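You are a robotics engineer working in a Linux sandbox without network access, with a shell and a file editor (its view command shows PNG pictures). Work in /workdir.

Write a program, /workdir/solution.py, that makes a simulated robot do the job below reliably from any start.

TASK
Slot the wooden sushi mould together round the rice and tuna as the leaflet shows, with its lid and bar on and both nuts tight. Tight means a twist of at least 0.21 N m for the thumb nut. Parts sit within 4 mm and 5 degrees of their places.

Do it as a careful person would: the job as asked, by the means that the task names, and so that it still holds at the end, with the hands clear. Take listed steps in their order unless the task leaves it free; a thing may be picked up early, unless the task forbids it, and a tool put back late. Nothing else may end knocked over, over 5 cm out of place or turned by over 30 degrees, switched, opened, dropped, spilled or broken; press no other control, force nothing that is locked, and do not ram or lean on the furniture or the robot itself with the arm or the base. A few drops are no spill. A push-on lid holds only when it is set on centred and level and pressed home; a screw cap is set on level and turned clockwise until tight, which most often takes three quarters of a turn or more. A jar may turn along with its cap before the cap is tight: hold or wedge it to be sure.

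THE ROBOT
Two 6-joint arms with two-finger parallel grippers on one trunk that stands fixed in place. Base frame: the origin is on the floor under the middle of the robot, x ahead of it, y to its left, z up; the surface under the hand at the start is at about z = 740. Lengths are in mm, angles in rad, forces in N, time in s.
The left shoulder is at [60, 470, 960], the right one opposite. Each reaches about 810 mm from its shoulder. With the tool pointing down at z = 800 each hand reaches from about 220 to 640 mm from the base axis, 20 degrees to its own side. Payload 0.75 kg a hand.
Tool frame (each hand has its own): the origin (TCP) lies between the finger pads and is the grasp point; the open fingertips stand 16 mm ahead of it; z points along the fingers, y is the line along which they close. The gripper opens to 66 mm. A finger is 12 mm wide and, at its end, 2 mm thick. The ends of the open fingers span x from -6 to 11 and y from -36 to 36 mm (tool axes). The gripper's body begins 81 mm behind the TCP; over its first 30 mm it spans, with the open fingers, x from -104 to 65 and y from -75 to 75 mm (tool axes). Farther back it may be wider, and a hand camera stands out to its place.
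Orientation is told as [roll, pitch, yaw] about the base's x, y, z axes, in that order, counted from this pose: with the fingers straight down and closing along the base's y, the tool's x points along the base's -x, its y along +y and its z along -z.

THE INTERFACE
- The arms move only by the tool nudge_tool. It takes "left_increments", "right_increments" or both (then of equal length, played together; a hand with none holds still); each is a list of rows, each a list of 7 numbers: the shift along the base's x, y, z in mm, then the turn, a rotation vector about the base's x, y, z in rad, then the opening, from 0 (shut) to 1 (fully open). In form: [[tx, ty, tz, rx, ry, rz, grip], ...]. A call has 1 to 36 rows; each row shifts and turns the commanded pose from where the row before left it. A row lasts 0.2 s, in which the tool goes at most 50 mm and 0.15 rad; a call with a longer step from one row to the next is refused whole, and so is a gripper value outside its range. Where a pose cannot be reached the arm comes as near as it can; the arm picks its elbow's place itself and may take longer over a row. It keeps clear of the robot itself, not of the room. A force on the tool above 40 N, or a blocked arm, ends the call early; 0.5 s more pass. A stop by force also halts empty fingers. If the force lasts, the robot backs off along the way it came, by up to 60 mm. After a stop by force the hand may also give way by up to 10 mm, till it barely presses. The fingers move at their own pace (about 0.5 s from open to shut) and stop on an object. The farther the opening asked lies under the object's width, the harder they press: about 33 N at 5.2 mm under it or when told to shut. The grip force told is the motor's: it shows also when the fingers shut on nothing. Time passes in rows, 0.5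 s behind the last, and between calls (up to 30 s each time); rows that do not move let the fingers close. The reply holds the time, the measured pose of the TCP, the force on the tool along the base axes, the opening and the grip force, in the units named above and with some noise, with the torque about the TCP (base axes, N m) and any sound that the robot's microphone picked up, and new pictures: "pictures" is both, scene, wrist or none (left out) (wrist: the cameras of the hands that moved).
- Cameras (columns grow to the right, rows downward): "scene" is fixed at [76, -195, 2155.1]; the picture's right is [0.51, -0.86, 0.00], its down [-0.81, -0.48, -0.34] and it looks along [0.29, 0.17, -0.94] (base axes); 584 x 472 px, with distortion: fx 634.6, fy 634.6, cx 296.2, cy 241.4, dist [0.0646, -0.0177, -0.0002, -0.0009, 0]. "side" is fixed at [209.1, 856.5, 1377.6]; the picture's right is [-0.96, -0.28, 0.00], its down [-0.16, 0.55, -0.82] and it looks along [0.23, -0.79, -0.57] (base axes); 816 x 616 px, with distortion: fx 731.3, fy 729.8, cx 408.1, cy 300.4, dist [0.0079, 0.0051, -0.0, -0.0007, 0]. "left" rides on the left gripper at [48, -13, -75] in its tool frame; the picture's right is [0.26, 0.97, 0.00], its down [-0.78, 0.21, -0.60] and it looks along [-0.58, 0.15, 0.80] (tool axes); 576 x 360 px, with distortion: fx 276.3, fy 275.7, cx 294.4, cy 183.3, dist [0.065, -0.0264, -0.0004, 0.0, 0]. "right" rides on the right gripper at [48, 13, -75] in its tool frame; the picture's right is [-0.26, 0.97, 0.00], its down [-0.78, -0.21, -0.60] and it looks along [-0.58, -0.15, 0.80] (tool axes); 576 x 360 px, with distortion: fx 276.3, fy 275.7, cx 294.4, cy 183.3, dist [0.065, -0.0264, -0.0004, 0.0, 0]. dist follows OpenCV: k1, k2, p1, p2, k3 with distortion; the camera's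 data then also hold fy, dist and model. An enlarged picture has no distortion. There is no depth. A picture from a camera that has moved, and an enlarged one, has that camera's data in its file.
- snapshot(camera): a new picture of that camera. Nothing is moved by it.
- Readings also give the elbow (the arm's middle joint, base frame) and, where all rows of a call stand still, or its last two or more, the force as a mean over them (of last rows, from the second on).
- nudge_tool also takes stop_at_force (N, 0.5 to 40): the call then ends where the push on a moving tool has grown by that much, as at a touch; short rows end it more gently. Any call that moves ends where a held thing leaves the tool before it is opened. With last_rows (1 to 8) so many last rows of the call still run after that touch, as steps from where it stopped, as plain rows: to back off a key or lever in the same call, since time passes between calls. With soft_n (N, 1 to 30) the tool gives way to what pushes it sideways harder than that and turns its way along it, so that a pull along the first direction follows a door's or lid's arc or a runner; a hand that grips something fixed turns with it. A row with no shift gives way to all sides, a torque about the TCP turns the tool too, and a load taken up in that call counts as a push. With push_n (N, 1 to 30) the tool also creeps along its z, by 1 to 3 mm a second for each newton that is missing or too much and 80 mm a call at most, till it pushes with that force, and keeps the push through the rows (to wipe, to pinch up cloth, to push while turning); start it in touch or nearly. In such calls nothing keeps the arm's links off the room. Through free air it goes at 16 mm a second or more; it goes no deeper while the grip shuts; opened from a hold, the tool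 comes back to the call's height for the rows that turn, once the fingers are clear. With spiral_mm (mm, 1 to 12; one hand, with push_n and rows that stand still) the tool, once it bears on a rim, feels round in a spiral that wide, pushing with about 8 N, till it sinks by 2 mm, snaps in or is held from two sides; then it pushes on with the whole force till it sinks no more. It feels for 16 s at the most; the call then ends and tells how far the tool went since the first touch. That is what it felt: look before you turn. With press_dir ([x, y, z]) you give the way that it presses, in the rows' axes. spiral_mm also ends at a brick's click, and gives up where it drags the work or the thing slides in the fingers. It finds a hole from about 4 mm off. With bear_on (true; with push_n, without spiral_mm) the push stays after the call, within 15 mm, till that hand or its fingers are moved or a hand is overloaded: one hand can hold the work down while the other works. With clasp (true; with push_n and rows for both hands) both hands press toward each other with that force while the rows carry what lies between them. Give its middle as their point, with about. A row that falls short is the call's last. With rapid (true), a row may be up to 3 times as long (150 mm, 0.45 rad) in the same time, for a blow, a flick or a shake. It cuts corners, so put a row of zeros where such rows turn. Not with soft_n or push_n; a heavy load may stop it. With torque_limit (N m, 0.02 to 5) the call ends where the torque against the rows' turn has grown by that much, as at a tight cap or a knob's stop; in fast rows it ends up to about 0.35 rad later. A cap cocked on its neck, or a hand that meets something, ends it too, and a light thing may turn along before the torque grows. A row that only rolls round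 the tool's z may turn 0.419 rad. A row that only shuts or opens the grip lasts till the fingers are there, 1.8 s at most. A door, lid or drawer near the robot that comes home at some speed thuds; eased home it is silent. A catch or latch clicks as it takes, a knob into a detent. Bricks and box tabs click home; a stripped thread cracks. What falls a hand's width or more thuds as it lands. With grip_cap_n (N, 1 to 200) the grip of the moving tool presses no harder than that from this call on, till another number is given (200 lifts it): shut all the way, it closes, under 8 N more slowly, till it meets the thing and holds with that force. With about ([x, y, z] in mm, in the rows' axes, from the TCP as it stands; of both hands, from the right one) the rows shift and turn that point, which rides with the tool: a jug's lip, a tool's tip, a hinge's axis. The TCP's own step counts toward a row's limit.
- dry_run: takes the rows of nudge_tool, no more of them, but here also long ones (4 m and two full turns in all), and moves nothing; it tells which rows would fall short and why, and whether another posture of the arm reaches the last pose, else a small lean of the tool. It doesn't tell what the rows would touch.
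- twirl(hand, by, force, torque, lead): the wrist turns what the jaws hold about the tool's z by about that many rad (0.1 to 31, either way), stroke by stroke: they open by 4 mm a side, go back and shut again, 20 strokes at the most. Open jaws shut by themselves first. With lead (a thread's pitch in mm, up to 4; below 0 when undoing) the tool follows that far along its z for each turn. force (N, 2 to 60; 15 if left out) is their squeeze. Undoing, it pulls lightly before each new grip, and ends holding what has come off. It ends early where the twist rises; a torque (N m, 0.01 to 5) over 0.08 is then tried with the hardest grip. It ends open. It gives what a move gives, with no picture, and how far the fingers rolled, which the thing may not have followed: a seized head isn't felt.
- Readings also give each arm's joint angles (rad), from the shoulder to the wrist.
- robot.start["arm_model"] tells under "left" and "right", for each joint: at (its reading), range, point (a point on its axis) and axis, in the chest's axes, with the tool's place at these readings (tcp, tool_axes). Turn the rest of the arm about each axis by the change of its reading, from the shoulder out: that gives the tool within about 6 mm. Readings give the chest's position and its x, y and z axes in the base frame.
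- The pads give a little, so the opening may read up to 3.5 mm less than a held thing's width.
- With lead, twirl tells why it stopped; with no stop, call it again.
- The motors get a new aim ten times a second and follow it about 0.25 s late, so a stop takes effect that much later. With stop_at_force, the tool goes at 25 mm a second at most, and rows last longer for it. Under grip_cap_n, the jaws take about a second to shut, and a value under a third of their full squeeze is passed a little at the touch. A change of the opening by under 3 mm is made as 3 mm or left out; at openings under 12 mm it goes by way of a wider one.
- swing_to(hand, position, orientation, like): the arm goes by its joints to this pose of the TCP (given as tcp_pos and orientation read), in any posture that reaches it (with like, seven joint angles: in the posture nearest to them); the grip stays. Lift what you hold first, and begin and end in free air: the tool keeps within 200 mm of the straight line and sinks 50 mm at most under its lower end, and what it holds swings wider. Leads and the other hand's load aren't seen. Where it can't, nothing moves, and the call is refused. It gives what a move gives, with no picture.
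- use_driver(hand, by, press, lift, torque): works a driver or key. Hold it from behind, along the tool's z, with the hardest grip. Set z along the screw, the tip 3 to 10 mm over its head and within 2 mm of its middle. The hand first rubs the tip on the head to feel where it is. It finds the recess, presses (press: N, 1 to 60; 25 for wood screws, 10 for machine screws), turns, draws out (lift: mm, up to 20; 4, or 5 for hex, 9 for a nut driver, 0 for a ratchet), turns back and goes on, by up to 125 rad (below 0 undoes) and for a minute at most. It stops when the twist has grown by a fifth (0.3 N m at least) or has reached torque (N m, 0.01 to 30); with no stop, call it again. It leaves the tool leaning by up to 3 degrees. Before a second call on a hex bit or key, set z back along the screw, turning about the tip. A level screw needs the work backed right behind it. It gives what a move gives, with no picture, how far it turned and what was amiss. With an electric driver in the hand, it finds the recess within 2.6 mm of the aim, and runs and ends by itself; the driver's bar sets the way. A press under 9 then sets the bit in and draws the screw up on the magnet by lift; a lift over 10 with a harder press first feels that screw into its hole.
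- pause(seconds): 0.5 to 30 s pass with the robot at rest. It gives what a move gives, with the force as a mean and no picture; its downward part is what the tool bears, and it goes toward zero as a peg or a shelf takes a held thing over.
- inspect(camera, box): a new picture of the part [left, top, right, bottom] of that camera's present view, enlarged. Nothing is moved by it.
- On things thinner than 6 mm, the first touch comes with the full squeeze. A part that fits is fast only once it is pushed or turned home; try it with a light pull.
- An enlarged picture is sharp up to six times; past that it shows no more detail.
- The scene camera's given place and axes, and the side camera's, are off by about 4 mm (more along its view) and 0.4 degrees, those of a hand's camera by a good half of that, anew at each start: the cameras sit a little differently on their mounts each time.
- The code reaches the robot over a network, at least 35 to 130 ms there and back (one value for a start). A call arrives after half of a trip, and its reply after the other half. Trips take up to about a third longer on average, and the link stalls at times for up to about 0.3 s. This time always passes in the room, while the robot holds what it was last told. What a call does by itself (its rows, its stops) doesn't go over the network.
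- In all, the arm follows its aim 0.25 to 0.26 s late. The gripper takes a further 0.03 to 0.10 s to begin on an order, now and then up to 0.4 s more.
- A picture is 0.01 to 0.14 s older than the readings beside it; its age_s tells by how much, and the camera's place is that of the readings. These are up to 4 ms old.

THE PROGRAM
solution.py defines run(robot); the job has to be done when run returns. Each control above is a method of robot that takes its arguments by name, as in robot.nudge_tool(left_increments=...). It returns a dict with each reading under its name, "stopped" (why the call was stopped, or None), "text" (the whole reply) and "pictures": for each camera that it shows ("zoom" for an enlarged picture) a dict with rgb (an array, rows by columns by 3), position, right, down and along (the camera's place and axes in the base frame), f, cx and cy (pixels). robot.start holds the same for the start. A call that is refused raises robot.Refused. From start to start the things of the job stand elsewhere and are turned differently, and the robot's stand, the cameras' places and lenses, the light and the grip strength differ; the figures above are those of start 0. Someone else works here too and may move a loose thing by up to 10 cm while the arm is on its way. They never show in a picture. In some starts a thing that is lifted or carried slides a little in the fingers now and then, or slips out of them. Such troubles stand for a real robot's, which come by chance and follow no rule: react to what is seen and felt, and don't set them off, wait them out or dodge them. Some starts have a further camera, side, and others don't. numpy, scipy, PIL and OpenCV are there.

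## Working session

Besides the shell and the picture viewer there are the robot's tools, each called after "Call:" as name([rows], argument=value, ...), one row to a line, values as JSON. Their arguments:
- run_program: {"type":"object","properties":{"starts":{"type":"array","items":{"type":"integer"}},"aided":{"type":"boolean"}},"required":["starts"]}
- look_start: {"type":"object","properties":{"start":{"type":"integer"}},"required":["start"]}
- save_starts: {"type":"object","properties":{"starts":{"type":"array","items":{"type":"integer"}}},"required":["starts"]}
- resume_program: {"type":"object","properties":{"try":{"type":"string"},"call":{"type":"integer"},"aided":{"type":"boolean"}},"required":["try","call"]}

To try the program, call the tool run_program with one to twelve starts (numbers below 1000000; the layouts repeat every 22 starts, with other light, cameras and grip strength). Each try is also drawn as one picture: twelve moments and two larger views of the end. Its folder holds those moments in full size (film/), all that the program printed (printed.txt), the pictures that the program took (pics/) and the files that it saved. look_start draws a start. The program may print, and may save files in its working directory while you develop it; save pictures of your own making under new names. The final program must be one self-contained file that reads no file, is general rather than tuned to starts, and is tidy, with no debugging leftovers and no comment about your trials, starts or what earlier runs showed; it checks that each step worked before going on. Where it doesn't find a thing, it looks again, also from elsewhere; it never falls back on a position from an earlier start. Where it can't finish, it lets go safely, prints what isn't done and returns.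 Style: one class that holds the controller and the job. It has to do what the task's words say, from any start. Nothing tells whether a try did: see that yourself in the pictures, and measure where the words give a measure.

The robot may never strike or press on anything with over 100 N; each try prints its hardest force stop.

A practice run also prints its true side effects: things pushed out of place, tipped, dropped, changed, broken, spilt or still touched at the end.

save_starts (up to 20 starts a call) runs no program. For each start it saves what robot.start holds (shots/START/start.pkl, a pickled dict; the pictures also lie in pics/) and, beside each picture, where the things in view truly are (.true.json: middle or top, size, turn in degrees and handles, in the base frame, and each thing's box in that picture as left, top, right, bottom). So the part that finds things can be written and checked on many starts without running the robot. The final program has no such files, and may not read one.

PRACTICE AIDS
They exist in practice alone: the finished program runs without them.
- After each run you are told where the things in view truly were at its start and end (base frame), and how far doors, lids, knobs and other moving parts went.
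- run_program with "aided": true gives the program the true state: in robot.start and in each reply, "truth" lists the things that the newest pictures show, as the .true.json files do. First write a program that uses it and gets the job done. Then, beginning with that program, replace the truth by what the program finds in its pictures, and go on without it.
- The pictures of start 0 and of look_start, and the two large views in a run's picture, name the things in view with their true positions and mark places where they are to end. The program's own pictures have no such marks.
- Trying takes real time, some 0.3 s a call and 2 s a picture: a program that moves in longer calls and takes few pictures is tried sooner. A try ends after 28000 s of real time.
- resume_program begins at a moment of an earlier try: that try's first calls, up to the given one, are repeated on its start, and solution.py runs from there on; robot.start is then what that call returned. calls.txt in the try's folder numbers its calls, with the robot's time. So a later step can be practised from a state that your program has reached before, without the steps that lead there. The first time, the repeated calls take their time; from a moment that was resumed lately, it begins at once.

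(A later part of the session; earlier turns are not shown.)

```bash
cd /workdir; wc -l dev/src/*.py dev/*.py; cat dev/src/a_geometry.py dev/src/b_vision.py
```

```text
   204 dev/src/a_geometry.py
    95 dev/src/b_vision.py
   169 dev/src/c_models.py
   225 dev/src/d_estimate.py
   188 dev/src/e_motion.py
   347 dev/src/f_handle.py
     2 dev/build.py
    83 dev/dimfit.py
     5 dev/ed.py
    70 dev/exp1.py
    84 dev/exp2.py
    18 dev/exp3.py
    24 dev/fingerfit.py
    54 dev/fingerfit2.py
   164 dev/geom.py
    29 dev/head.py
    29 dev/kin.py
    24 dev/layouts.py
  1228 dev/main.py
    13 dev/mont.py
    27 dev/offl1.py
    29 dev/regress.py
   100 dev/tools.py
    26 dev/tune.py
     8 dev/util.py
    14 dev/v.py
  3259 total
import functools
import itertools

import cv2
import numpy as np
from scipy.linalg import block_diag
from scipy.spatial.transform import Rotation

X, Y, Z = np.eye(3)
SIGNS = np.array(list(itertools.product((-1, 1), repeat=3)))


class Record:
    """A few named values."""

    def __init__(self, **values):
        vars(self).update(values)


class Setback(Exception):
    """A step has not worked."""


# ------------------------------------------------------------------ poses (4 x 4, mm)

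def pose(place=(0, 0, 0), turn=(0, 0, 0)):
    """The pose with this origin and this rotation vector or matrix."""
    out, turn = np.eye(4), np.array(turn, float)
    out[:3, :3] = turn if turn.ndim == 2 else cv2.Rodrigues(turn)[0]
    out[:3, 3] = place
    return out


def lifted(frame, rise):
    return pose(Z * rise) @ frame


def inverse(frame):
    return pose(-frame[:3, :3].T @ frame[:3, 3], frame[:3, :3].T)


def rotvec(matrix):
    return Rotation.from_matrix(matrix[:3, :3]).as_rotvec()


def offset(start, end):
    """Shift and turn from one pose to another, in the axes of the first."""
    step = inverse(start) @ end
    return np.r_[step[:3, 3], rotvec(step)]


def moved(frame, step):
    """The pose after a shift and turn in its own axes."""
    return frame @ pose(step[:3], step[3:])


def carried(frame):
    """The matrix that takes small steps of a parent to those of this child frame."""
    back = frame[:3, :3].T
    return np.block([[back, back @ np.cross(frame[:3, 3], np.eye(3))], [np.zeros((3, 3)), back]])


def apply(frame, points):
    return np.asarray(points, float) @ frame[:3, :3].T + frame[:3, 3]


def norm(vectors):
    return np.linalg.norm(vectors, axis=-1)


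def unit(vectors):
    return vectors / (norm(vectors)[..., None] + 1e-12)


def heading(vector):
    return np.arctan2(vector[1], vector[0])


def wrap(angle, period=2 * np.pi):
    return (angle + period / 2) % period - period / 2


def spread(shift, turn):
    """The covariance of a pose, from deviations in mm and degrees."""
    return np.diag(np.r_[np.ones(3) * shift, np.ones(3) * np.radians(turn)] ** 2)


# ------------------------------------------------------------------ solids and their edges

SPACING = 2.5


def strung(start, end):
    """Evenly spaced points between two ends."""
    count = max(1, round(norm(end - start) / SPACING))
    return start + np.outer((np.arange(count) + 0.5) / count, end - start)


def wedge(corners, bevel=0.0):
    """A convex six-sided piece, from its corners in the order of SIGNS."""
    planes, edges = {}, []
    for axis, sign in itertools.product(range(3), (-1, 1)):
        face = corners[SIGNS[:, axis] == sign]
        normal = unit(np.cross(face[3] - face[0], face[2] - face[1]))
        normal *= np.sign(normal @ (face.mean(0) - corners.mean(0)))
        planes[axis, sign] = np.r_[normal, -normal @ face.mean(0)]
    for one, two in itertools.combinations(planes, 2):
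        if one[0] != two[0]:
            start, end = corners[(SIGNS[:, one[0]] == one[1]) & (SIGNS[:, two[0]] == two[1])]
            trim = (bevel + 0.3) * unit(end - start)
            edges.append([[*point, *planes[one][:3], *planes[two][:3]] for point in strung(start + trim, end - trim)])
    return Record(planes=np.array(list(planes.values())), edges=edges, bevel=bevel, corners=corners, round=False)


def block(length, width, bottom, top, x=0.0, y=0.0, bevel=0.0):
    return wedge((x, y, (bottom + top) / 2) + SIGNS * (length, width, top - bottom) / 2, bevel)


def rod(diameter, bottom, top, x=0.0, bevel=0.0):
    """An upright cylinder."""
    count = max(16, round(np.pi * diameter / SPACING))
    angles = np.arange(count) * 2 * np.pi / count
    radials = np.c_[np.cos(angles), np.sin(angles), np.zeros(count)]
    sides = np.c_[radials, -diameter / 2 * np.cos(np.pi / count) - x * radials[:, 0]]
    edges = [[[*(diameter / 2 * radial + (x, 0, height)), *end, *radial] for radial in arc]
             for height, end in ((bottom, -Z), (top, Z)) for arc in np.array_split(radials, 4)]
    return Record(planes=np.r_[sides, [[0, 0, -1, bottom], [0, 0, 1, -top]]], edges=edges, bevel=bevel,
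                  corners=block(diameter, diameter, bottom, top, x).corners, round=True)


def clearance(model, points):
    """About how far each point lies outside the solid (below zero: inside)."""
    return np.min([(points @ piece.planes[:, :3].T + piece.planes[:, 3]).max(-1) for piece in model.pieces], 0)


def solid(pieces, holes=(), creased=True, rough=0.3):
    """A solid, with points along its edges and the normals of the two faces at each.

    Of a solid that is not creased only the silhouette shows in pictures. Its true edges may lie
    as far from these as it is rough.
    """
    model = Record(pieces=pieces, creased=creased, rough=rough)
    edges = [(edge, piece.bevel, index >= len(pieces)) for index, piece in enumerate([*pieces, *holes])
             for edge in piece.edges]
    rows = np.array([[*row, bevel, bore, number] for number, (edge, bevel, bore) in enumerate(edges) for row in edge])
    points, first, second, bore = rows[:, :3], rows[:, 3:6], rows[:, 6:9], rows[:, 10] > 0
    probes = points + 0.2 * np.array([first - second, second - first, first + second])
    keep = (clearance(model, probes) > 0).all(0) | bore
    model.points, model.first, model.second = points[keep], first[keep], np.where(bore[:, None], -second, second)[keep]
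    model.bevel, model.bore, model.edge = rows[keep, 9], bore[keep], rows[keep, 11].astype(int)
    corners = np.concatenate([piece.corners for piece in pieces])
    model.low, model.high = corners.min(0), corners.max(0)
    model.middle, model.size = (model.low + model.high) / 2, model.high - model.low
    model.box = model.middle + SIGNS * model.size / 2
    model.probes = np.concatenate([model.points[::max(3, len(model.points) // 300)],
                                   *(piece.corners for piece in pieces if not piece.round)])
    return model


def separation(one, two, frame):
    """About how far apart two solids are, up to 30 mm, given the second one's pose in the first."""
    least = 30.0
    if norm(apply(frame, two.middle) - one.middle) < (norm(one.size) + norm(two.size)) / 2 + least:
        for model, points in ((one, apply(frame, two.probes)), (two, apply(inverse(frame), one.probes))):
            points = points[(np.abs(points - model.middle) < model.size / 2 + least).all(1)]
            least = clearance(model, points).min(initial=least) if len(points) else least
    return least


def hides(model, eye, points, margin=0.0):
    """Which of the points the solid, grown by the margin, hides from the eye (all in its frame)."""
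    hidden = np.zeros(len(points), bool)
    for piece in model.pieces:
        normals, levels = piece.planes[:, :3], piece.planes[:, 3] - margin + 0.3 * piece.bevel
        start, slope = points @ normals.T + levels, (eye - points) @ normals.T
        share = -start / np.where(np.abs(slope) < 1e-9, 1e-9, slope)
        entering = slope <= -1e-9
        hidden |= np.where(entering, share, 0).max(1) < np.where(entering, 1, share).min(1).clip(max=1)
    return hidden


def outline(model, eye):
    """The edges that face the eye, as rows of a point, the edge's direction, its number and its roughness."""
    sight = unit(eye - model.points)
    facing = np.c_[(sight * model.first).sum(1), (sight * model.second).sum(1)]
    along, normal = unit(np.cross(model.first, model.second)), unit(model.first + model.second)
    grazing = unit(np.cross(along, sight))
    grazing *= np.sign((grazing * normal).sum(1))[:, None]
    rim = (facing.min(1) < 0.05) & ~model.bore
    normal = np.where(rim[:, None], grazing, normal)
    points = model.points + model.bevel[:, None] * (normal - model.first - model.second)
    keep = (np.where(model.bore, facing[:, 0], facing.max(1)) > 0.05) & (rim | model.creased)
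    parts = [np.c_[points, along, model.edge, normal][keep]]
    for piece in model.pieces:
        middle, half = piece.corners.mean(0), np.ptp(piece.corners, axis=0) / 2
        away = norm((eye - middle)[:2])
        for side in (-1, 1) if piece.round and away > 1.2 * half[0] else ():
            radial = pose(turn=Z * (heading(eye - middle) + side * np.arccos(half[0] / away)))[:3, 0]
            flank, reach = middle + half[0] * radial, Z * (half[2] - piece.bevel - 0.5)
            number = model.edge.max() + len(parts)
            parts.append([[*point, *Z, number, *radial] for point in strung(flank - reach, flank + reach)])
    rows = np.concatenate(parts)
    rows = rows[~hides(model, eye, rows[:, :3] + 0.3 * rows[:, 7:], -0.1), :7]
    return np.c_[rows, np.full(len(rows), model.rough)]


# ------------------------------------------------------------------ finding a solid's edges in a picture

def picture_frame(picture):
    axes = np.c_[picture['right'], picture['down'], picture['along']]
    return pose(picture['position'], Rotation.from_matrix(axes).as_matrix())


def make_view(picture):
    """An undistorted picture as log brightness and two colour differences, so that edges count by contrast."""
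    mixing = np.array([[0.58, 0.58, 0.58], [1.2, -1.2, 0], [0.7, 0.7, -1.4]], np.float32)
    image = cv2.GaussianBlur(np.log(picture['rgb'].astype(np.float32) + 25) @ mixing.T, (0, 0), 0.9)
    return Record(rgb=picture['rgb'], image=image, frame=picture_frame(picture), f=picture['f'],
                  centre=np.array([picture['cx'], picture['cy']]), size=np.array(image.shape[1::-1]))


def project(view, points):
    """Pixels of points given in the camera's frame."""
    return view.f * points[..., :2] / np.maximum(points[..., 2:], 1e-3) + view.centre


def in_picture(view, points, border=3):
    pixels = project(view, points)
    return (points[..., 2] > 20) & ((pixels > border) & (pixels < view.size - 1 - border)).all(-1)


def sample(image, pixels):
    flat = pixels.astype(np.float32).reshape(len(pixels), -1, 2)
    values = cv2.remap(image, flat[..., 0], flat[..., 1], cv2.INTER_LINEAR, borderMode=cv2.BORDER_REPLICATE)
    return values.reshape(pixels.shape[:-1] + image.shape[2:])


def crossings(view, frame, edges):
    """Pixels of edge points, a stride across the edge at each, and the strides that a step of the solid moves it."""
    points, along = edges[:, :3], edges[:, 3:6]
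    seen = apply(frame, points)
    pixels = project(view, seen)
    across = unit(project(view, apply(frame, points + 0.1 * along)) - pixels)[:, ::-1] * (-1, 1)
    slope = np.c_[across * view.f, -((pixels - view.centre) * across).sum(1)] / seen[:, 2:] @ frame[:3, :3]
    stride = (edges[:, 7:] * view.f / seen[:, 2:]).clip(1)
    return pixels, across * stride, np.c_[slope, np.cross(points, slope)] / stride


def edge_strengths(view, pixels, across, steps):
    """How clearly (0 to 1) an edge of the expected direction lies at each step across."""
    lines = pixels[:, None] + steps[None, :, None] * across[:, None]
    aside = across[:, None, ::-1] * (-2.5, 2.5)
    one, two, three = (np.gradient(sample(view.image, lines + side * aside), 0.5, axis=1) for side in (-1, 0, 1))
    power = ((one + two + three) ** 2).sum(2)
    peak = (power > np.roll(power, 1, 1)) & (power >= np.roll(power, -1, 1))
    peak[:, [0, -1]] = False
    agreed = np.maximum((one * three).sum(2), 0)
    rival = cv2.dilate(agreed, np.ones((1, 21)))
    return peak * agreed / (agreed + 0.025 ** 2 + 0.1 * rival)


def fit_edges(view, frames, edges, doubt, random):
    """Fits the poses of solids in the camera's frame, given guesses and their joint covariance.

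    Many guesses climb to ever sharper edges at once, and the best is refined. The result tells the
    poses, their covariance, and for each solid the share of its edges that the picture bears out.
    """
    guesses, firmness = frames, np.linalg.inv(doubt)
    owner = np.concatenate([np.full(len(each), index) for index, each in enumerate(edges)])
    fellows = np.concatenate([np.bincount(number)[number] for number in (each[:, 6].astype(int) for each in edges)])
    rough = np.concatenate([each[:, 7] * view.f / apply(frame, each[:, :3])[:, 2] for frame, each in zip(frames, edges)])
    noise, share = 0.6 ** 2 + fellows * rough.clip(0.3, 1) ** 2, 1 / np.sqrt(fellows)
    rows, blur = np.arange(len(owner)), 100.0
    for scatter in (1.0, 0.3, 0.0):
        pixels, across, jacobians = zip(*(crossings(view, frame, each) for frame, each in zip(frames, edges)))
        pixels, across, jacobian = np.concatenate(pixels), np.concatenate(across), block_diag(*jacobians)
        blur = min(blur / 4, np.percentile(np.sqrt(((jacobian @ doubt) * jacobian).sum(1)), 90))
        reach = round(3 * blur) + 4
        steps = np.arange(-reach, reach + 0.1, 0.5)
        strength = edge_strengths(view, pixels, across, steps)
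        home = np.concatenate([offset(frame, guess) for frame, guess in zip(frames, guesses)])
        count = int(min(15 * blur ** 2, 400)) if scatter and blur > 0.8 else 1
        tries = scatter * random.standard_normal((count, len(home))) @ np.linalg.cholesky(doubt).T
        tries[0] = 0
        gain = np.linalg.inv(0.6 * (jacobian.T / noise) @ jacobian + firmness)
        for width in [each for each in (8.0, 4.0, 2.0) if each < blur] + [1.2, 0.8]:
            kernel = np.exp(-0.5 * ((steps[:, None] - steps) / width) ** 2)
            mass = strength @ kernel
            pull = ((strength * steps) @ kernel - mass * steps) / (mass + 0.25) / noise[:, None]
            for _ in range(5):
                index = (2 * (tries @ jacobian.T + reach) + 0.5).astype(int).clip(0, len(steps) - 1)
                tries += (pull[rows, index] @ jacobian - (tries - home) @ firmness) @ gain
        found = mass[rows, index].clip(max=1)
        best = np.argmax(found @ share - 0.25 * (((tries - home) @ firmness) * (tries - home)).sum(1))
        frames = [moved(frame, step) for frame, step in zip(frames, tries[best].reshape(-1, 6))]
    found = found[best]
    return Record(frames=frames, support=np.bincount(owner, found * share) / np.bincount(owner, share),
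                  doubt=np.linalg.inv((jacobian.T * (found / (found + 0.25) / noise)) @ jacobian + firmness),
                  found=found, pixels=pixels)
```

```bash
cd /workdir; cat dev/src/c_models.py dev/src/d_estimate.py
```

```text
# ------------------------------------------------------------------ the parts (origin under the middle, x lengthwise)

POST, STUD_TOP = 126.0, 132.0


def slotted(length, slot, slot_side):
    """A wall with two cross slots, cut from above (slot_side 1) or from below (-1)."""
    spine, teeth = ((0, 24.5), (24.5, 50)) if slot_side > 0 else ((25.5, 50), (0, 25.5))
    tooth = length / 2 - slot - 6.6
    return solid([block(length, 12, *spine), block(2 * slot - 13.2, 12, *teeth)]
                 + [block(tooth, 12, *teeth, x=side * (length - tooth) / 2) for side in (-1, 1)])


def mould_base():
    pieces = [block(290, 130, 0, 2), block(288, 127, 2, 19.8, bevel=1.5), block(159, 49, 17, 28, bevel=1.5)]
    for side in (-1, 1):
        pieces += [block(120, 10, 17, 27.5, y=43 * side, bevel=1.5), block(28, 80, 17, 27.3, x=POST * side, bevel=1),
                   rod(17, 27.3, 96, POST * side), rod(8, 96, STUD_TOP, POST * side, bevel=1)]
    return solid(pieces)


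def food(width):
    return {'rice': solid([block(155, width - 0.5, 0, 24, bevel=5)], creased=False, rough=1.0),
            'tuna': solid([block(76, width, 0, 11, bevel=2)], rough=0.4)}


SQUEEZED = food(44.4)
MODELS = {
    'base': mould_base(),
    **food(46),
    'long wall': slotted(220, 86, 1),
    'end wall': slotted(110, 31, -1),
    'lid': solid([block(157, 48, 0, 14, bevel=1.5), block(70, 24, 11, 32, bevel=1.5)]),
    'bar': solid([block(290, 26, 0, 14)], [rod(9.6, 0, 14, POST * side) for side in (-1, 1)]),
    'nut': solid([rod(30, 0, 16, bevel=1)], [rod(8, 0, 16)]),
    'board': solid([block(800, 300, 0, 9, bevel=2)]),
}
# Where the fingers take a part: how far from its middle at most, and what counts as far; its width there, the
# lowest place for their tips and the top; and how hard they squeeze (N).
HOLDS = {kind: Record(reach=reach, lever=lever, width=width, low=low, top=top, squeeze=squeeze)
         for kind, (reach, lever, width, low, top, squeeze) in {
             'rice': (30, 20, 46, 9, 24, 4), 'tuna': (12, 20, 46, 2.5, 11, 4), 'long wall': (60, 15, 12, 39, 50, 200),
             'end wall': (36, 7, 12, 35, 50, 200), 'lid': (24, 20, 24, 19, 32, 200), 'bar': (120, 15, 26, 3, 14, 200),
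             'nut': (0, 1, 30, 3, 16, 200)}.items()}


def seat_at(kind, place, entry, fit, lead=(0, 0, 25), spin=0.0, floor=0.0, clear=0):
    """A part's place on the base.

    It comes by way of lead and is aligned within fit while it is clear of all; so high over its place it
    begins to go in. The fingertips stay above the floor.
    """
    return Record(kind=kind, goal=pose(place, Z * spin), entry=entry, hover=max(entry, clear) + 4, fit=fit,
                  lead=np.array(lead), floor=floor)


# The leaflet's steps, in their order.
SEATS = [seat_at('rice', (0, 0, 28), 0, 0.9),
         *[seat_at('tuna', (38.8 * side, 0, 52), 0, 0.9, (8 * side, 0, 25)) for side in (1, -1)],
         *[seat_at('long wall', (0, 31 * side, 20), 8, 0.7, (0, 12 * side, 40), floor=63.5) for side in (1, -1)],
         *[seat_at('end wall', (86 * side, 0, 20), 25, 0.8, spin=np.pi / 2, floor=63.5, clear=50) for side in (-1, 1)],
         seat_at('lid', (0, 0, 63), 7, 0.8),
         seat_at('bar', (0, 0, 96), 36, 0.7),
         *[seat_at('nut', (POST * side, 0, 117), 15, 0.7) for side in (-1, 1)]]
# What it costs to put a part down and take it anew, beside the costs of awkward grasps.
DETOUR = 6.0
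# How a part may shift unseen: lying on the table and when let go (in its own axes), and held (in the hand's).
NUDGED, SETTLED, SLID = spread((7, 7, 1), (1, 1, 4)), spread(4, 3), spread((5, 0.5, 5), (1, 7, 1))
# The table under the board with the leaflet leaning behind it (in the board's frame), and the robot's own deck.
DESK = solid([block(1600, 1000, -40, 0),
              wedge(np.array([[230 * x, 400 if y > 0 else 270 + 100 * z, 135 + 135 * z] for x, y, z in SIGNS], float))])
DECK = solid([block(500, 1200, 600, 825, x=-65)])


# ------------------------------------------------------------------ the arms

DOWN = np.diag([-1.0, 1.0, -1.0])
JOINTS = [0, 1, 3, 4, 5, 6]
FULL_GAP = 66.0
# How far each joint trails its command for friction and for the arm's weight, and the run it needs to slide evenly (rad).
FRICTION, SAG, RUN_UP = np.array([2.3, 14, 7.3, 2.7, 3.8, 2.2]) / 1000, np.array([0, 20, 7.5, 0, 1, 0]) / 1000, 0.012
# What the model of the arm's errors leaves unexplained.
WANDER = spread(0.6, 0.15)
FINGERTIP = np.array([3.8, 0.0, 15.7])
# Sections through a finger: tool z, least and greatest x, inner and outer face beyond half the gap.
FINGER = np.array([[15.7, -1.2, 8.7, 0.0, 1.8], [-22, -14.0, 15.9, 3.4, 19.2],
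                   [-50, -24, 29, 6, 28], [-81, -27, 26, 6, 28]])
HAND_BODY = solid([block(70, 150, -115, -81, x=-10), block(70, 44, -150, -83, x=-69),
                   block(30, 54, -112, -81, x=50), block(70, 54, -215, -115, x=-5)])
LINK = solid([block(90, 100, -45, 345)])
# The wrist in the tool's frame, how far from the shoulder it may go, and the elbow's least bend.
WRIST, STRETCH, LEAST_BEND = np.array([0, 0, -199.7]), 592.0, 0.31
# How much wider than a part the fingers open to take it, and to let it go.
OPENING, RELEASE = 16, 5


@functools.lru_cache(maxsize=None)
def fingers(gap, blunt=False):
    """Both fingers at this opening; blunt ones lack the very tips, which may brush what is near."""
    sections = FINGER.copy()
    sections[0] += 0.12 * blunt * (FINGER[1] - FINGER[0])
    return solid([wedge(np.array([[ends[z][1 + x], side * (gap / 2 + ends[z][3 + y]), ends[z][0]]
                                  for x, y, z in SIGNS.clip(0)]))
                  for ends in zip(sections, sections[1:]) for side in (-1, 1)], creased=False)


def pinch(place, spin, pitch, roll=0.0):
    """A hand from above with its TCP at this place; pitch turns it about its closing line, roll across that."""
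    return pose(place, Z * spin) @ pose(turn=X * roll) @ pose(turn=Y * pitch) @ pose(turn=DOWN)


def spins(kind):
    """The turns about its upright that leave a part looking the same."""
    count = 16 if kind == 'nut' else 2
    return np.arange(count) * 2 * np.pi / count


@functools.lru_cache(maxsize=None)
def grasps(kind):
    """Ways to take a part: the hand's pose in its frame before and after the fingers square it, and a cost."""
    hold, found = HOLDS[kind], []
    pitches, rolls = np.linspace(-0.75, 0.75, 11), (0, -0.1, 0.1, -0.2, 0.2, -0.3, 0.3, -0.45, 0.45)
    shifts = np.unique(np.linspace(-hold.reach, hold.reach, 9))
    for spin, pitch, roll, shift in itertools.product(spins(kind), pitches, rolls, shifts):
        height = hold.low + 2.5 * abs(pitch) + abs(roll) * (hold.width + OPENING) / 2
        if roll and (kind == 'nut' or height + abs(roll) * hold.width / 2 > hold.top - 2):
            continue
        tips = pose(-FINGERTIP * (kind != 'nut', 0, 1))
        found.append(Record(askew=pinch((shift, 0, height), spin, pitch, roll) @ tips, roll=roll,
                            square=pinch((shift, 0, height), spin, pitch) @ tips,
                            cost=4 * pitch ** 2 + 15 * abs(roll) + abs(shift) / hold.lever))
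    return found


def within_reach(hand):
    """A hand's pose in its shoulder's frame, shifted level as far as the arm's length demands."""
    wrist = apply(hand, WRIST)
    excess = norm(wrist[:2]) - np.sqrt(max(STRETCH ** 2 - wrist[2] ** 2, 0))
    return pose(-max(excess, 0) * unit(wrist * (1, 1, 0))) @ hand


def forward(chain, angles):
    """The tool's pose, its steps per joint turn (in its own axes), and the joints' places."""
    frame, axes, places = np.eye(4), [], []
    for axis, point, turn in zip(chain.axes, chain.points, angles - chain.home):
        axes.append(frame[:3, :3] @ axis)
        places.append(apply(frame, point))
        rotation = cv2.Rodrigues(axis * turn)[0]
        frame = frame @ pose(point - rotation @ point, rotation)
    frame, axes, places = frame @ chain.tool, np.array(axes), np.array(places)
    return frame, np.r_[(np.cross(axes, frame[:3, 3] - places) @ frame[:3, :3]).T, (axes @ frame[:3, :3]).T], places


def solve(chain, frame, angles=None):
    """The joint angles that bring the tool to the pose, or as near as they can."""
    angles = (chain.home if angles is None else angles).copy()
    scale = np.repeat((1.0, 200.0), 3)
    for _ in range(40):
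        reached, jacobian, _ = forward(chain, angles)
        jacobian = jacobian * scale[:, None]
        step = np.linalg.solve(jacobian.T @ jacobian + np.eye(6), jacobian.T @ (offset(reached, frame) * scale))
        angles += step * min(1.0, 0.4 / (np.abs(step).max() + 1e-12))
        angles[2] = max(angles[2], chain.limits[2, 0])
        if np.abs(step).max() < 1e-5:
            break
    angles[5] = wrap(angles[5])
    return angles


# ------------------------------------------------------------------ the controller and the job

class MouldBuilder:
    """Assembles the sushi mould.

    One Kalman filter holds the poses of all parts and cameras and the errors of the arms' joints.
    Every picture corrects it through the parts' edges, and every move is planned from it.
    """

    def __init__(self, robot):
        self.robot, self.reply = robot, robot.start
        self.random = np.random.default_rng(0)
        self.state, self.doubt = np.zeros(0), np.zeros((0, 0))
        self.parts, self.board, self.base = [], None, None
        self.left, self.right = self.arms = [self.add_arm(name) for name in ('left', 'right')]
        self.scene = self.add_camera('scene', None, spread((3, 3, 6), 0.3))

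    # -------------------------------------------------------------- what is known

    def add_unknowns(self, doubt):
        slot = slice(len(self.state), len(self.state) + len(doubt))
        self.state, self.doubt = np.r_[self.state, np.zeros(len(doubt))], np.pad(self.doubt, (0, len(doubt)))
        self.doubt[slot, slot] = doubt
        return slot

    def add_node(self, name, parent, rest, doubt, **more):
        return Record(slot=self.add_unknowns(doubt), name=name, parent=parent, rest=rest, chain=None, **more)

    def add_camera(self, name, arm, doubt):
        lens = make_view(self.robot.start['pictures'][name])
        lens.image = lens.rgb = None
        return self.add_node(name, arm, inverse(arm.reading) @ lens.frame if arm else lens.frame, doubt, lens=lens)

    def add_arm(self, name):
        model = self.reply['arm_model'][name]
        home, points, axes, limits = (np.array(model[key])[JOINTS] for key in ('at', 'point', 'axis', 'range'))
        shoulder = points[1]
        stand = self.add_node('stand', None, pose(shoulder + self.reply['chest position']), spread(4, 0.4))
        arm = self.add_node(name, stand, np.eye(4), WANDER, side=np.sign(shoulder[1]), grip=1.0, held=None)
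        tool = pose(model['tcp'] - shoulder, Rotation.from_matrix(np.transpose(model['tool_axes'])).as_matrix())
        arm.chain = Record(home=home, points=points - shoulder, axes=unit(axes), limits=limits, tool=tool)
        arm.bias = self.add_unknowns(np.diag([0.02, 0.02, 0.02, 0.05, 0.05, 0.04]) ** 2)
        self.read(arm)
        arm.shoulder = stand.rest[:3, 3]
        arm.trim, arm.way = -SAG, np.ones(6)
        self.lose_track(arm)
        arm.camera = self.add_camera(name, arm, spread(2.2, 0.25))
        return arm

    def add_part(self, kind, frame, doubt):
        part = self.add_node(kind, None, frame, doubt, model=MODELS[kind], goal=None)
        self.parts.append(part)
        return part

    def read(self, arm):
        """Takes over the arm's readings from the last reply."""
        turn = Rotation.from_euler('xyz', self.reply[arm.name + '_orientation']).as_matrix()
        arm.reading, arm.gap = pose(self.reply[arm.name + '_tcp_pos'], turn @ DOWN), self.reply[arm.name + '_finger_gap']
        arm.angles = solve(arm.chain, inverse(arm.parent.rest) @ arm.reading,
                           np.array(self.reply[arm.name + '_joint angles'])[JOINTS])

    def locate(self, node):
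        """A node's pose, and how it steps (in its own axes) with each unknown."""
        if node is None:
            return np.eye(4), np.zeros((6, len(self.state)))
        frame, steps = self.locate(node.parent)
        if node.chain:
            tool, jacobian, _ = forward(node.chain, node.angles + self.state[node.bias])
            frame, steps = frame @ tool, carried(tool) @ steps
            steps[:, node.bias] += jacobian
        own = moved(node.rest, self.state[node.slot])
        steps = carried(own) @ steps
        steps[:, node.slot] += np.eye(6)
        return frame @ own, steps

    def where(self, node):
        return self.locate(node)[0]

    def relation(self, one, two):
        """The second node's pose in the frame of the first, and its steps."""
        (first, first_steps), (second, second_steps) = self.locate(one), self.locate(two)
        frame = inverse(first) @ second
        return frame, second_steps - carried(frame) @ first_steps

    def loosen(self, node, doubt):
        self.doubt[node.slot, node.slot] += doubt

    def attach(self, part, parent):
        """From now on the part moves with this parent."""
        change = np.eye(len(self.state))
        part.rest, change[part.slot] = self.relation(parent, part)
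        part.parent, self.state[part.slot] = parent, 0
        self.doubt = change @ self.doubt @ change.T

    def relations(self, camera, parts):
        frames, steps = zip(*(self.relation(camera, part) for part in parts))
        return frames, np.concatenate(steps)

    def correct(self, camera, parts, fit, doubt):
        """Takes fitted poses into the filter; doubt is what the fit started from."""
        steps, before = self.relations(camera, parts)[1], self.state
        gain = self.doubt @ steps.T @ np.linalg.inv(doubt)
        for _ in range(3):
            miss = np.concatenate([offset(*pair) for pair in zip(self.relations(camera, parts)[0], fit.frames)])
            self.state = before + gain @ (miss + steps @ (self.state - before))
        doubt = self.doubt + gain @ (fit.doubt - doubt) @ gain.T
        self.doubt = (doubt + doubt.T) / 2

    # -------------------------------------------------------------- looking

    def arm_solids(self, arm, angles=None, jaws=None):
        """The fingers, the hand's body, the forearm and the upper arm as (solid, pose), now or at these readings."""
        stand = self.where(arm.parent)
        tool, _, places = forward(arm.chain, (arm.angles if angles is None else angles) + self.state[arm.bias])
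        hand, places = stand @ moved(tool, self.state[arm.slot]), apply(stand, places)
        solids = [(jaws or fingers(round(arm.gap)), hand), (HAND_BODY, hand)]
        for start, end in (places[[2, 4]], places[[1, 2]]):
            along = unit(end - start)
            side = unit(np.cross(along, Z) + 1e-6 * Y)
            solids.append((LINK, pose(start, np.c_[np.cross(side, along), side, along])))
        return solids

    def blockers(self, camera):
        """What may hide an edge from this camera: (owner, solid, inverse pose, margin)."""
        found = [(part, part.model, self.where(part), -0.2) for part in self.parts if part.name != 'board']
        for arm in self.arms:
            solids = self.arm_solids(arm)
            found += [(arm, *solids[0], 1.2)] if arm is camera.parent else [(arm, *each, 4.0) for each in solids]
        return [(owner, model, inverse(frame), margin) for owner, model, frame, margin in found]

    def visible_edges(self, view, camera, part, blockers):
        """The part's edges that this picture should show, some pixels apart."""
        frame, eye = self.relation(camera, part)[0], self.where(camera)[:3, 3]
        edges = outline(part.model, inverse(frame)[:3, 3])
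        edges = edges[in_picture(view, apply(frame, edges[:, :3]))]
        ends = [project(view, apply(frame, edges[:, :3] + reach * edges[:, 3:6])) for reach in (0, SPACING)]
        edges = edges[np.diff(np.cumsum(norm(ends[1] - ends[0])) // 5, prepend=0) > 0]
        for owner, model, back, margin in blockers:
            points = apply(self.where(part), edges[:, :3])
            if owner is not part:
                edges = edges[~hides(model, apply(back, eye), apply(back, points + 2 * unit(eye - points)), margin)]
        return edges

    def match(self, view, camera, parts, edges):
        """Fits these parts together; takes in those that the picture bears out, and returns them."""
        while parts:
            frames, steps = self.relations(camera, parts)
            doubt = steps @ self.doubt @ steps.T + block_diag(*[spread(0.1, 0.05)] * len(parts))
            fit = fit_edges(view, frames, edges, doubt, self.random)
            self.note(view, camera, parts, frames, edges, fit)
            good = fit.support > 0.45
            if good.all():
                self.correct(camera, parts, fit, doubt)
                break
            parts, edges = (list(itertools.compress(each, good)) for each in (parts, edges))
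        return parts

    def examine(self, view, camera, parts):
        """Fits all of these parts that show well enough; returns those found, and those missed."""
        blockers = self.blockers(camera)
        edges = [self.visible_edges(view, camera, part, blockers) for part in parts]
        shown = [len(each) >= 15 for each in edges]
        parts, edges = (list(itertools.compress(each, shown)) for each in (parts, edges))
        found = self.match(view, camera, parts, edges)
        return found, [part for part in parts if part not in found]

    def find_fingertips(self, arm, view):
        """Learns how the camera sits on the open hand."""
        tips = self.add_node('fingertips', arm, np.eye(4), spread(0.05, 0.01), model=fingers(FULL_GAP))
        edges = self.visible_edges(view, arm.camera, tips, [])
        return self.match(view, arm.camera, [tips], [edges[edges[:, 2] > -15]])

    def note(self, *a):
        pass

    def log(self, *a):
        pass

    def film(self, *a):
        pass

    def photograph(self, camera, points=None):
        """A new picture, enlarged round these points."""
        lens = camera.lens
        middle, half = lens.size / 2, lens.size / 2
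        if points is not None:
            pixels = project(lens, apply(inverse(self.where(camera)), points)).clip(0, lens.size)
            half = half * np.clip((np.ptp(pixels, axis=0) / lens.size).max() + 0.03, 1 / 6, 1)
            middle = ((pixels.min(0) + pixels.max(0)) / 2).clip(half, lens.size - half)
        box = [int(each) for each in (*(middle - half), *(middle + half))]
        return make_view(self.robot.inspect(camera=camera.name, box=box)['pictures']['zoom'])

    def corners(self, parts):
        return np.concatenate([apply(self.where(part), part.model.box) for part in parts])

    def reconsider(self, view, camera, part, doubt):
        """Whether the picture shows the part; it is taken to have shifted, within this doubt, if that fits clearly better."""
        edges = [self.visible_edges(view, camera, part, self.blockers(camera))]
        if len(edges[0]) < 15:
            return False
        frames, steps = self.relations(camera, [part])
        known = steps @ self.doubt @ steps.T + spread(0.1, 0.05)
        stayed, shifted = (fit_edges(view, frames, edges, known + doubt * share, self.random) for share in (0.01, 1))
        self.note(view, camera, [part], frames, edges, stayed)
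        self.note(view, camera, [part], frames, edges, shifted)
        if shifted.support[0] < max(0.5, stayed.support[0] + 0.15):
            if part.parent is not camera.parent or camera is self.scene:
                self.match(view, camera, [part], edges)
            return stayed.support[0] > 0.45
        self.loosen(part, doubt)
        self.correct(camera, [part], shifted, known + doubt)
        self.loosen(part, doubt / 30)
        return True

    def look(self, camera, around=None):
        """Corrects all parts by a new picture; returns those that it should show and doesn't."""
        return self.examine(self.photograph(camera, self.corners(around) if around else None), camera, self.parts)[1]

    def sight(self, camera, part, doubt, around=None):
        """Corrects all parts by a new picture; tells whether it shows this one, which may have shifted."""
        view = self.photograph(camera, self.corners(around) if around else None)
        self.examine(view, camera, [each for each in self.parts if each is not part])
        return self.reconsider(view, camera, part, doubt)
```

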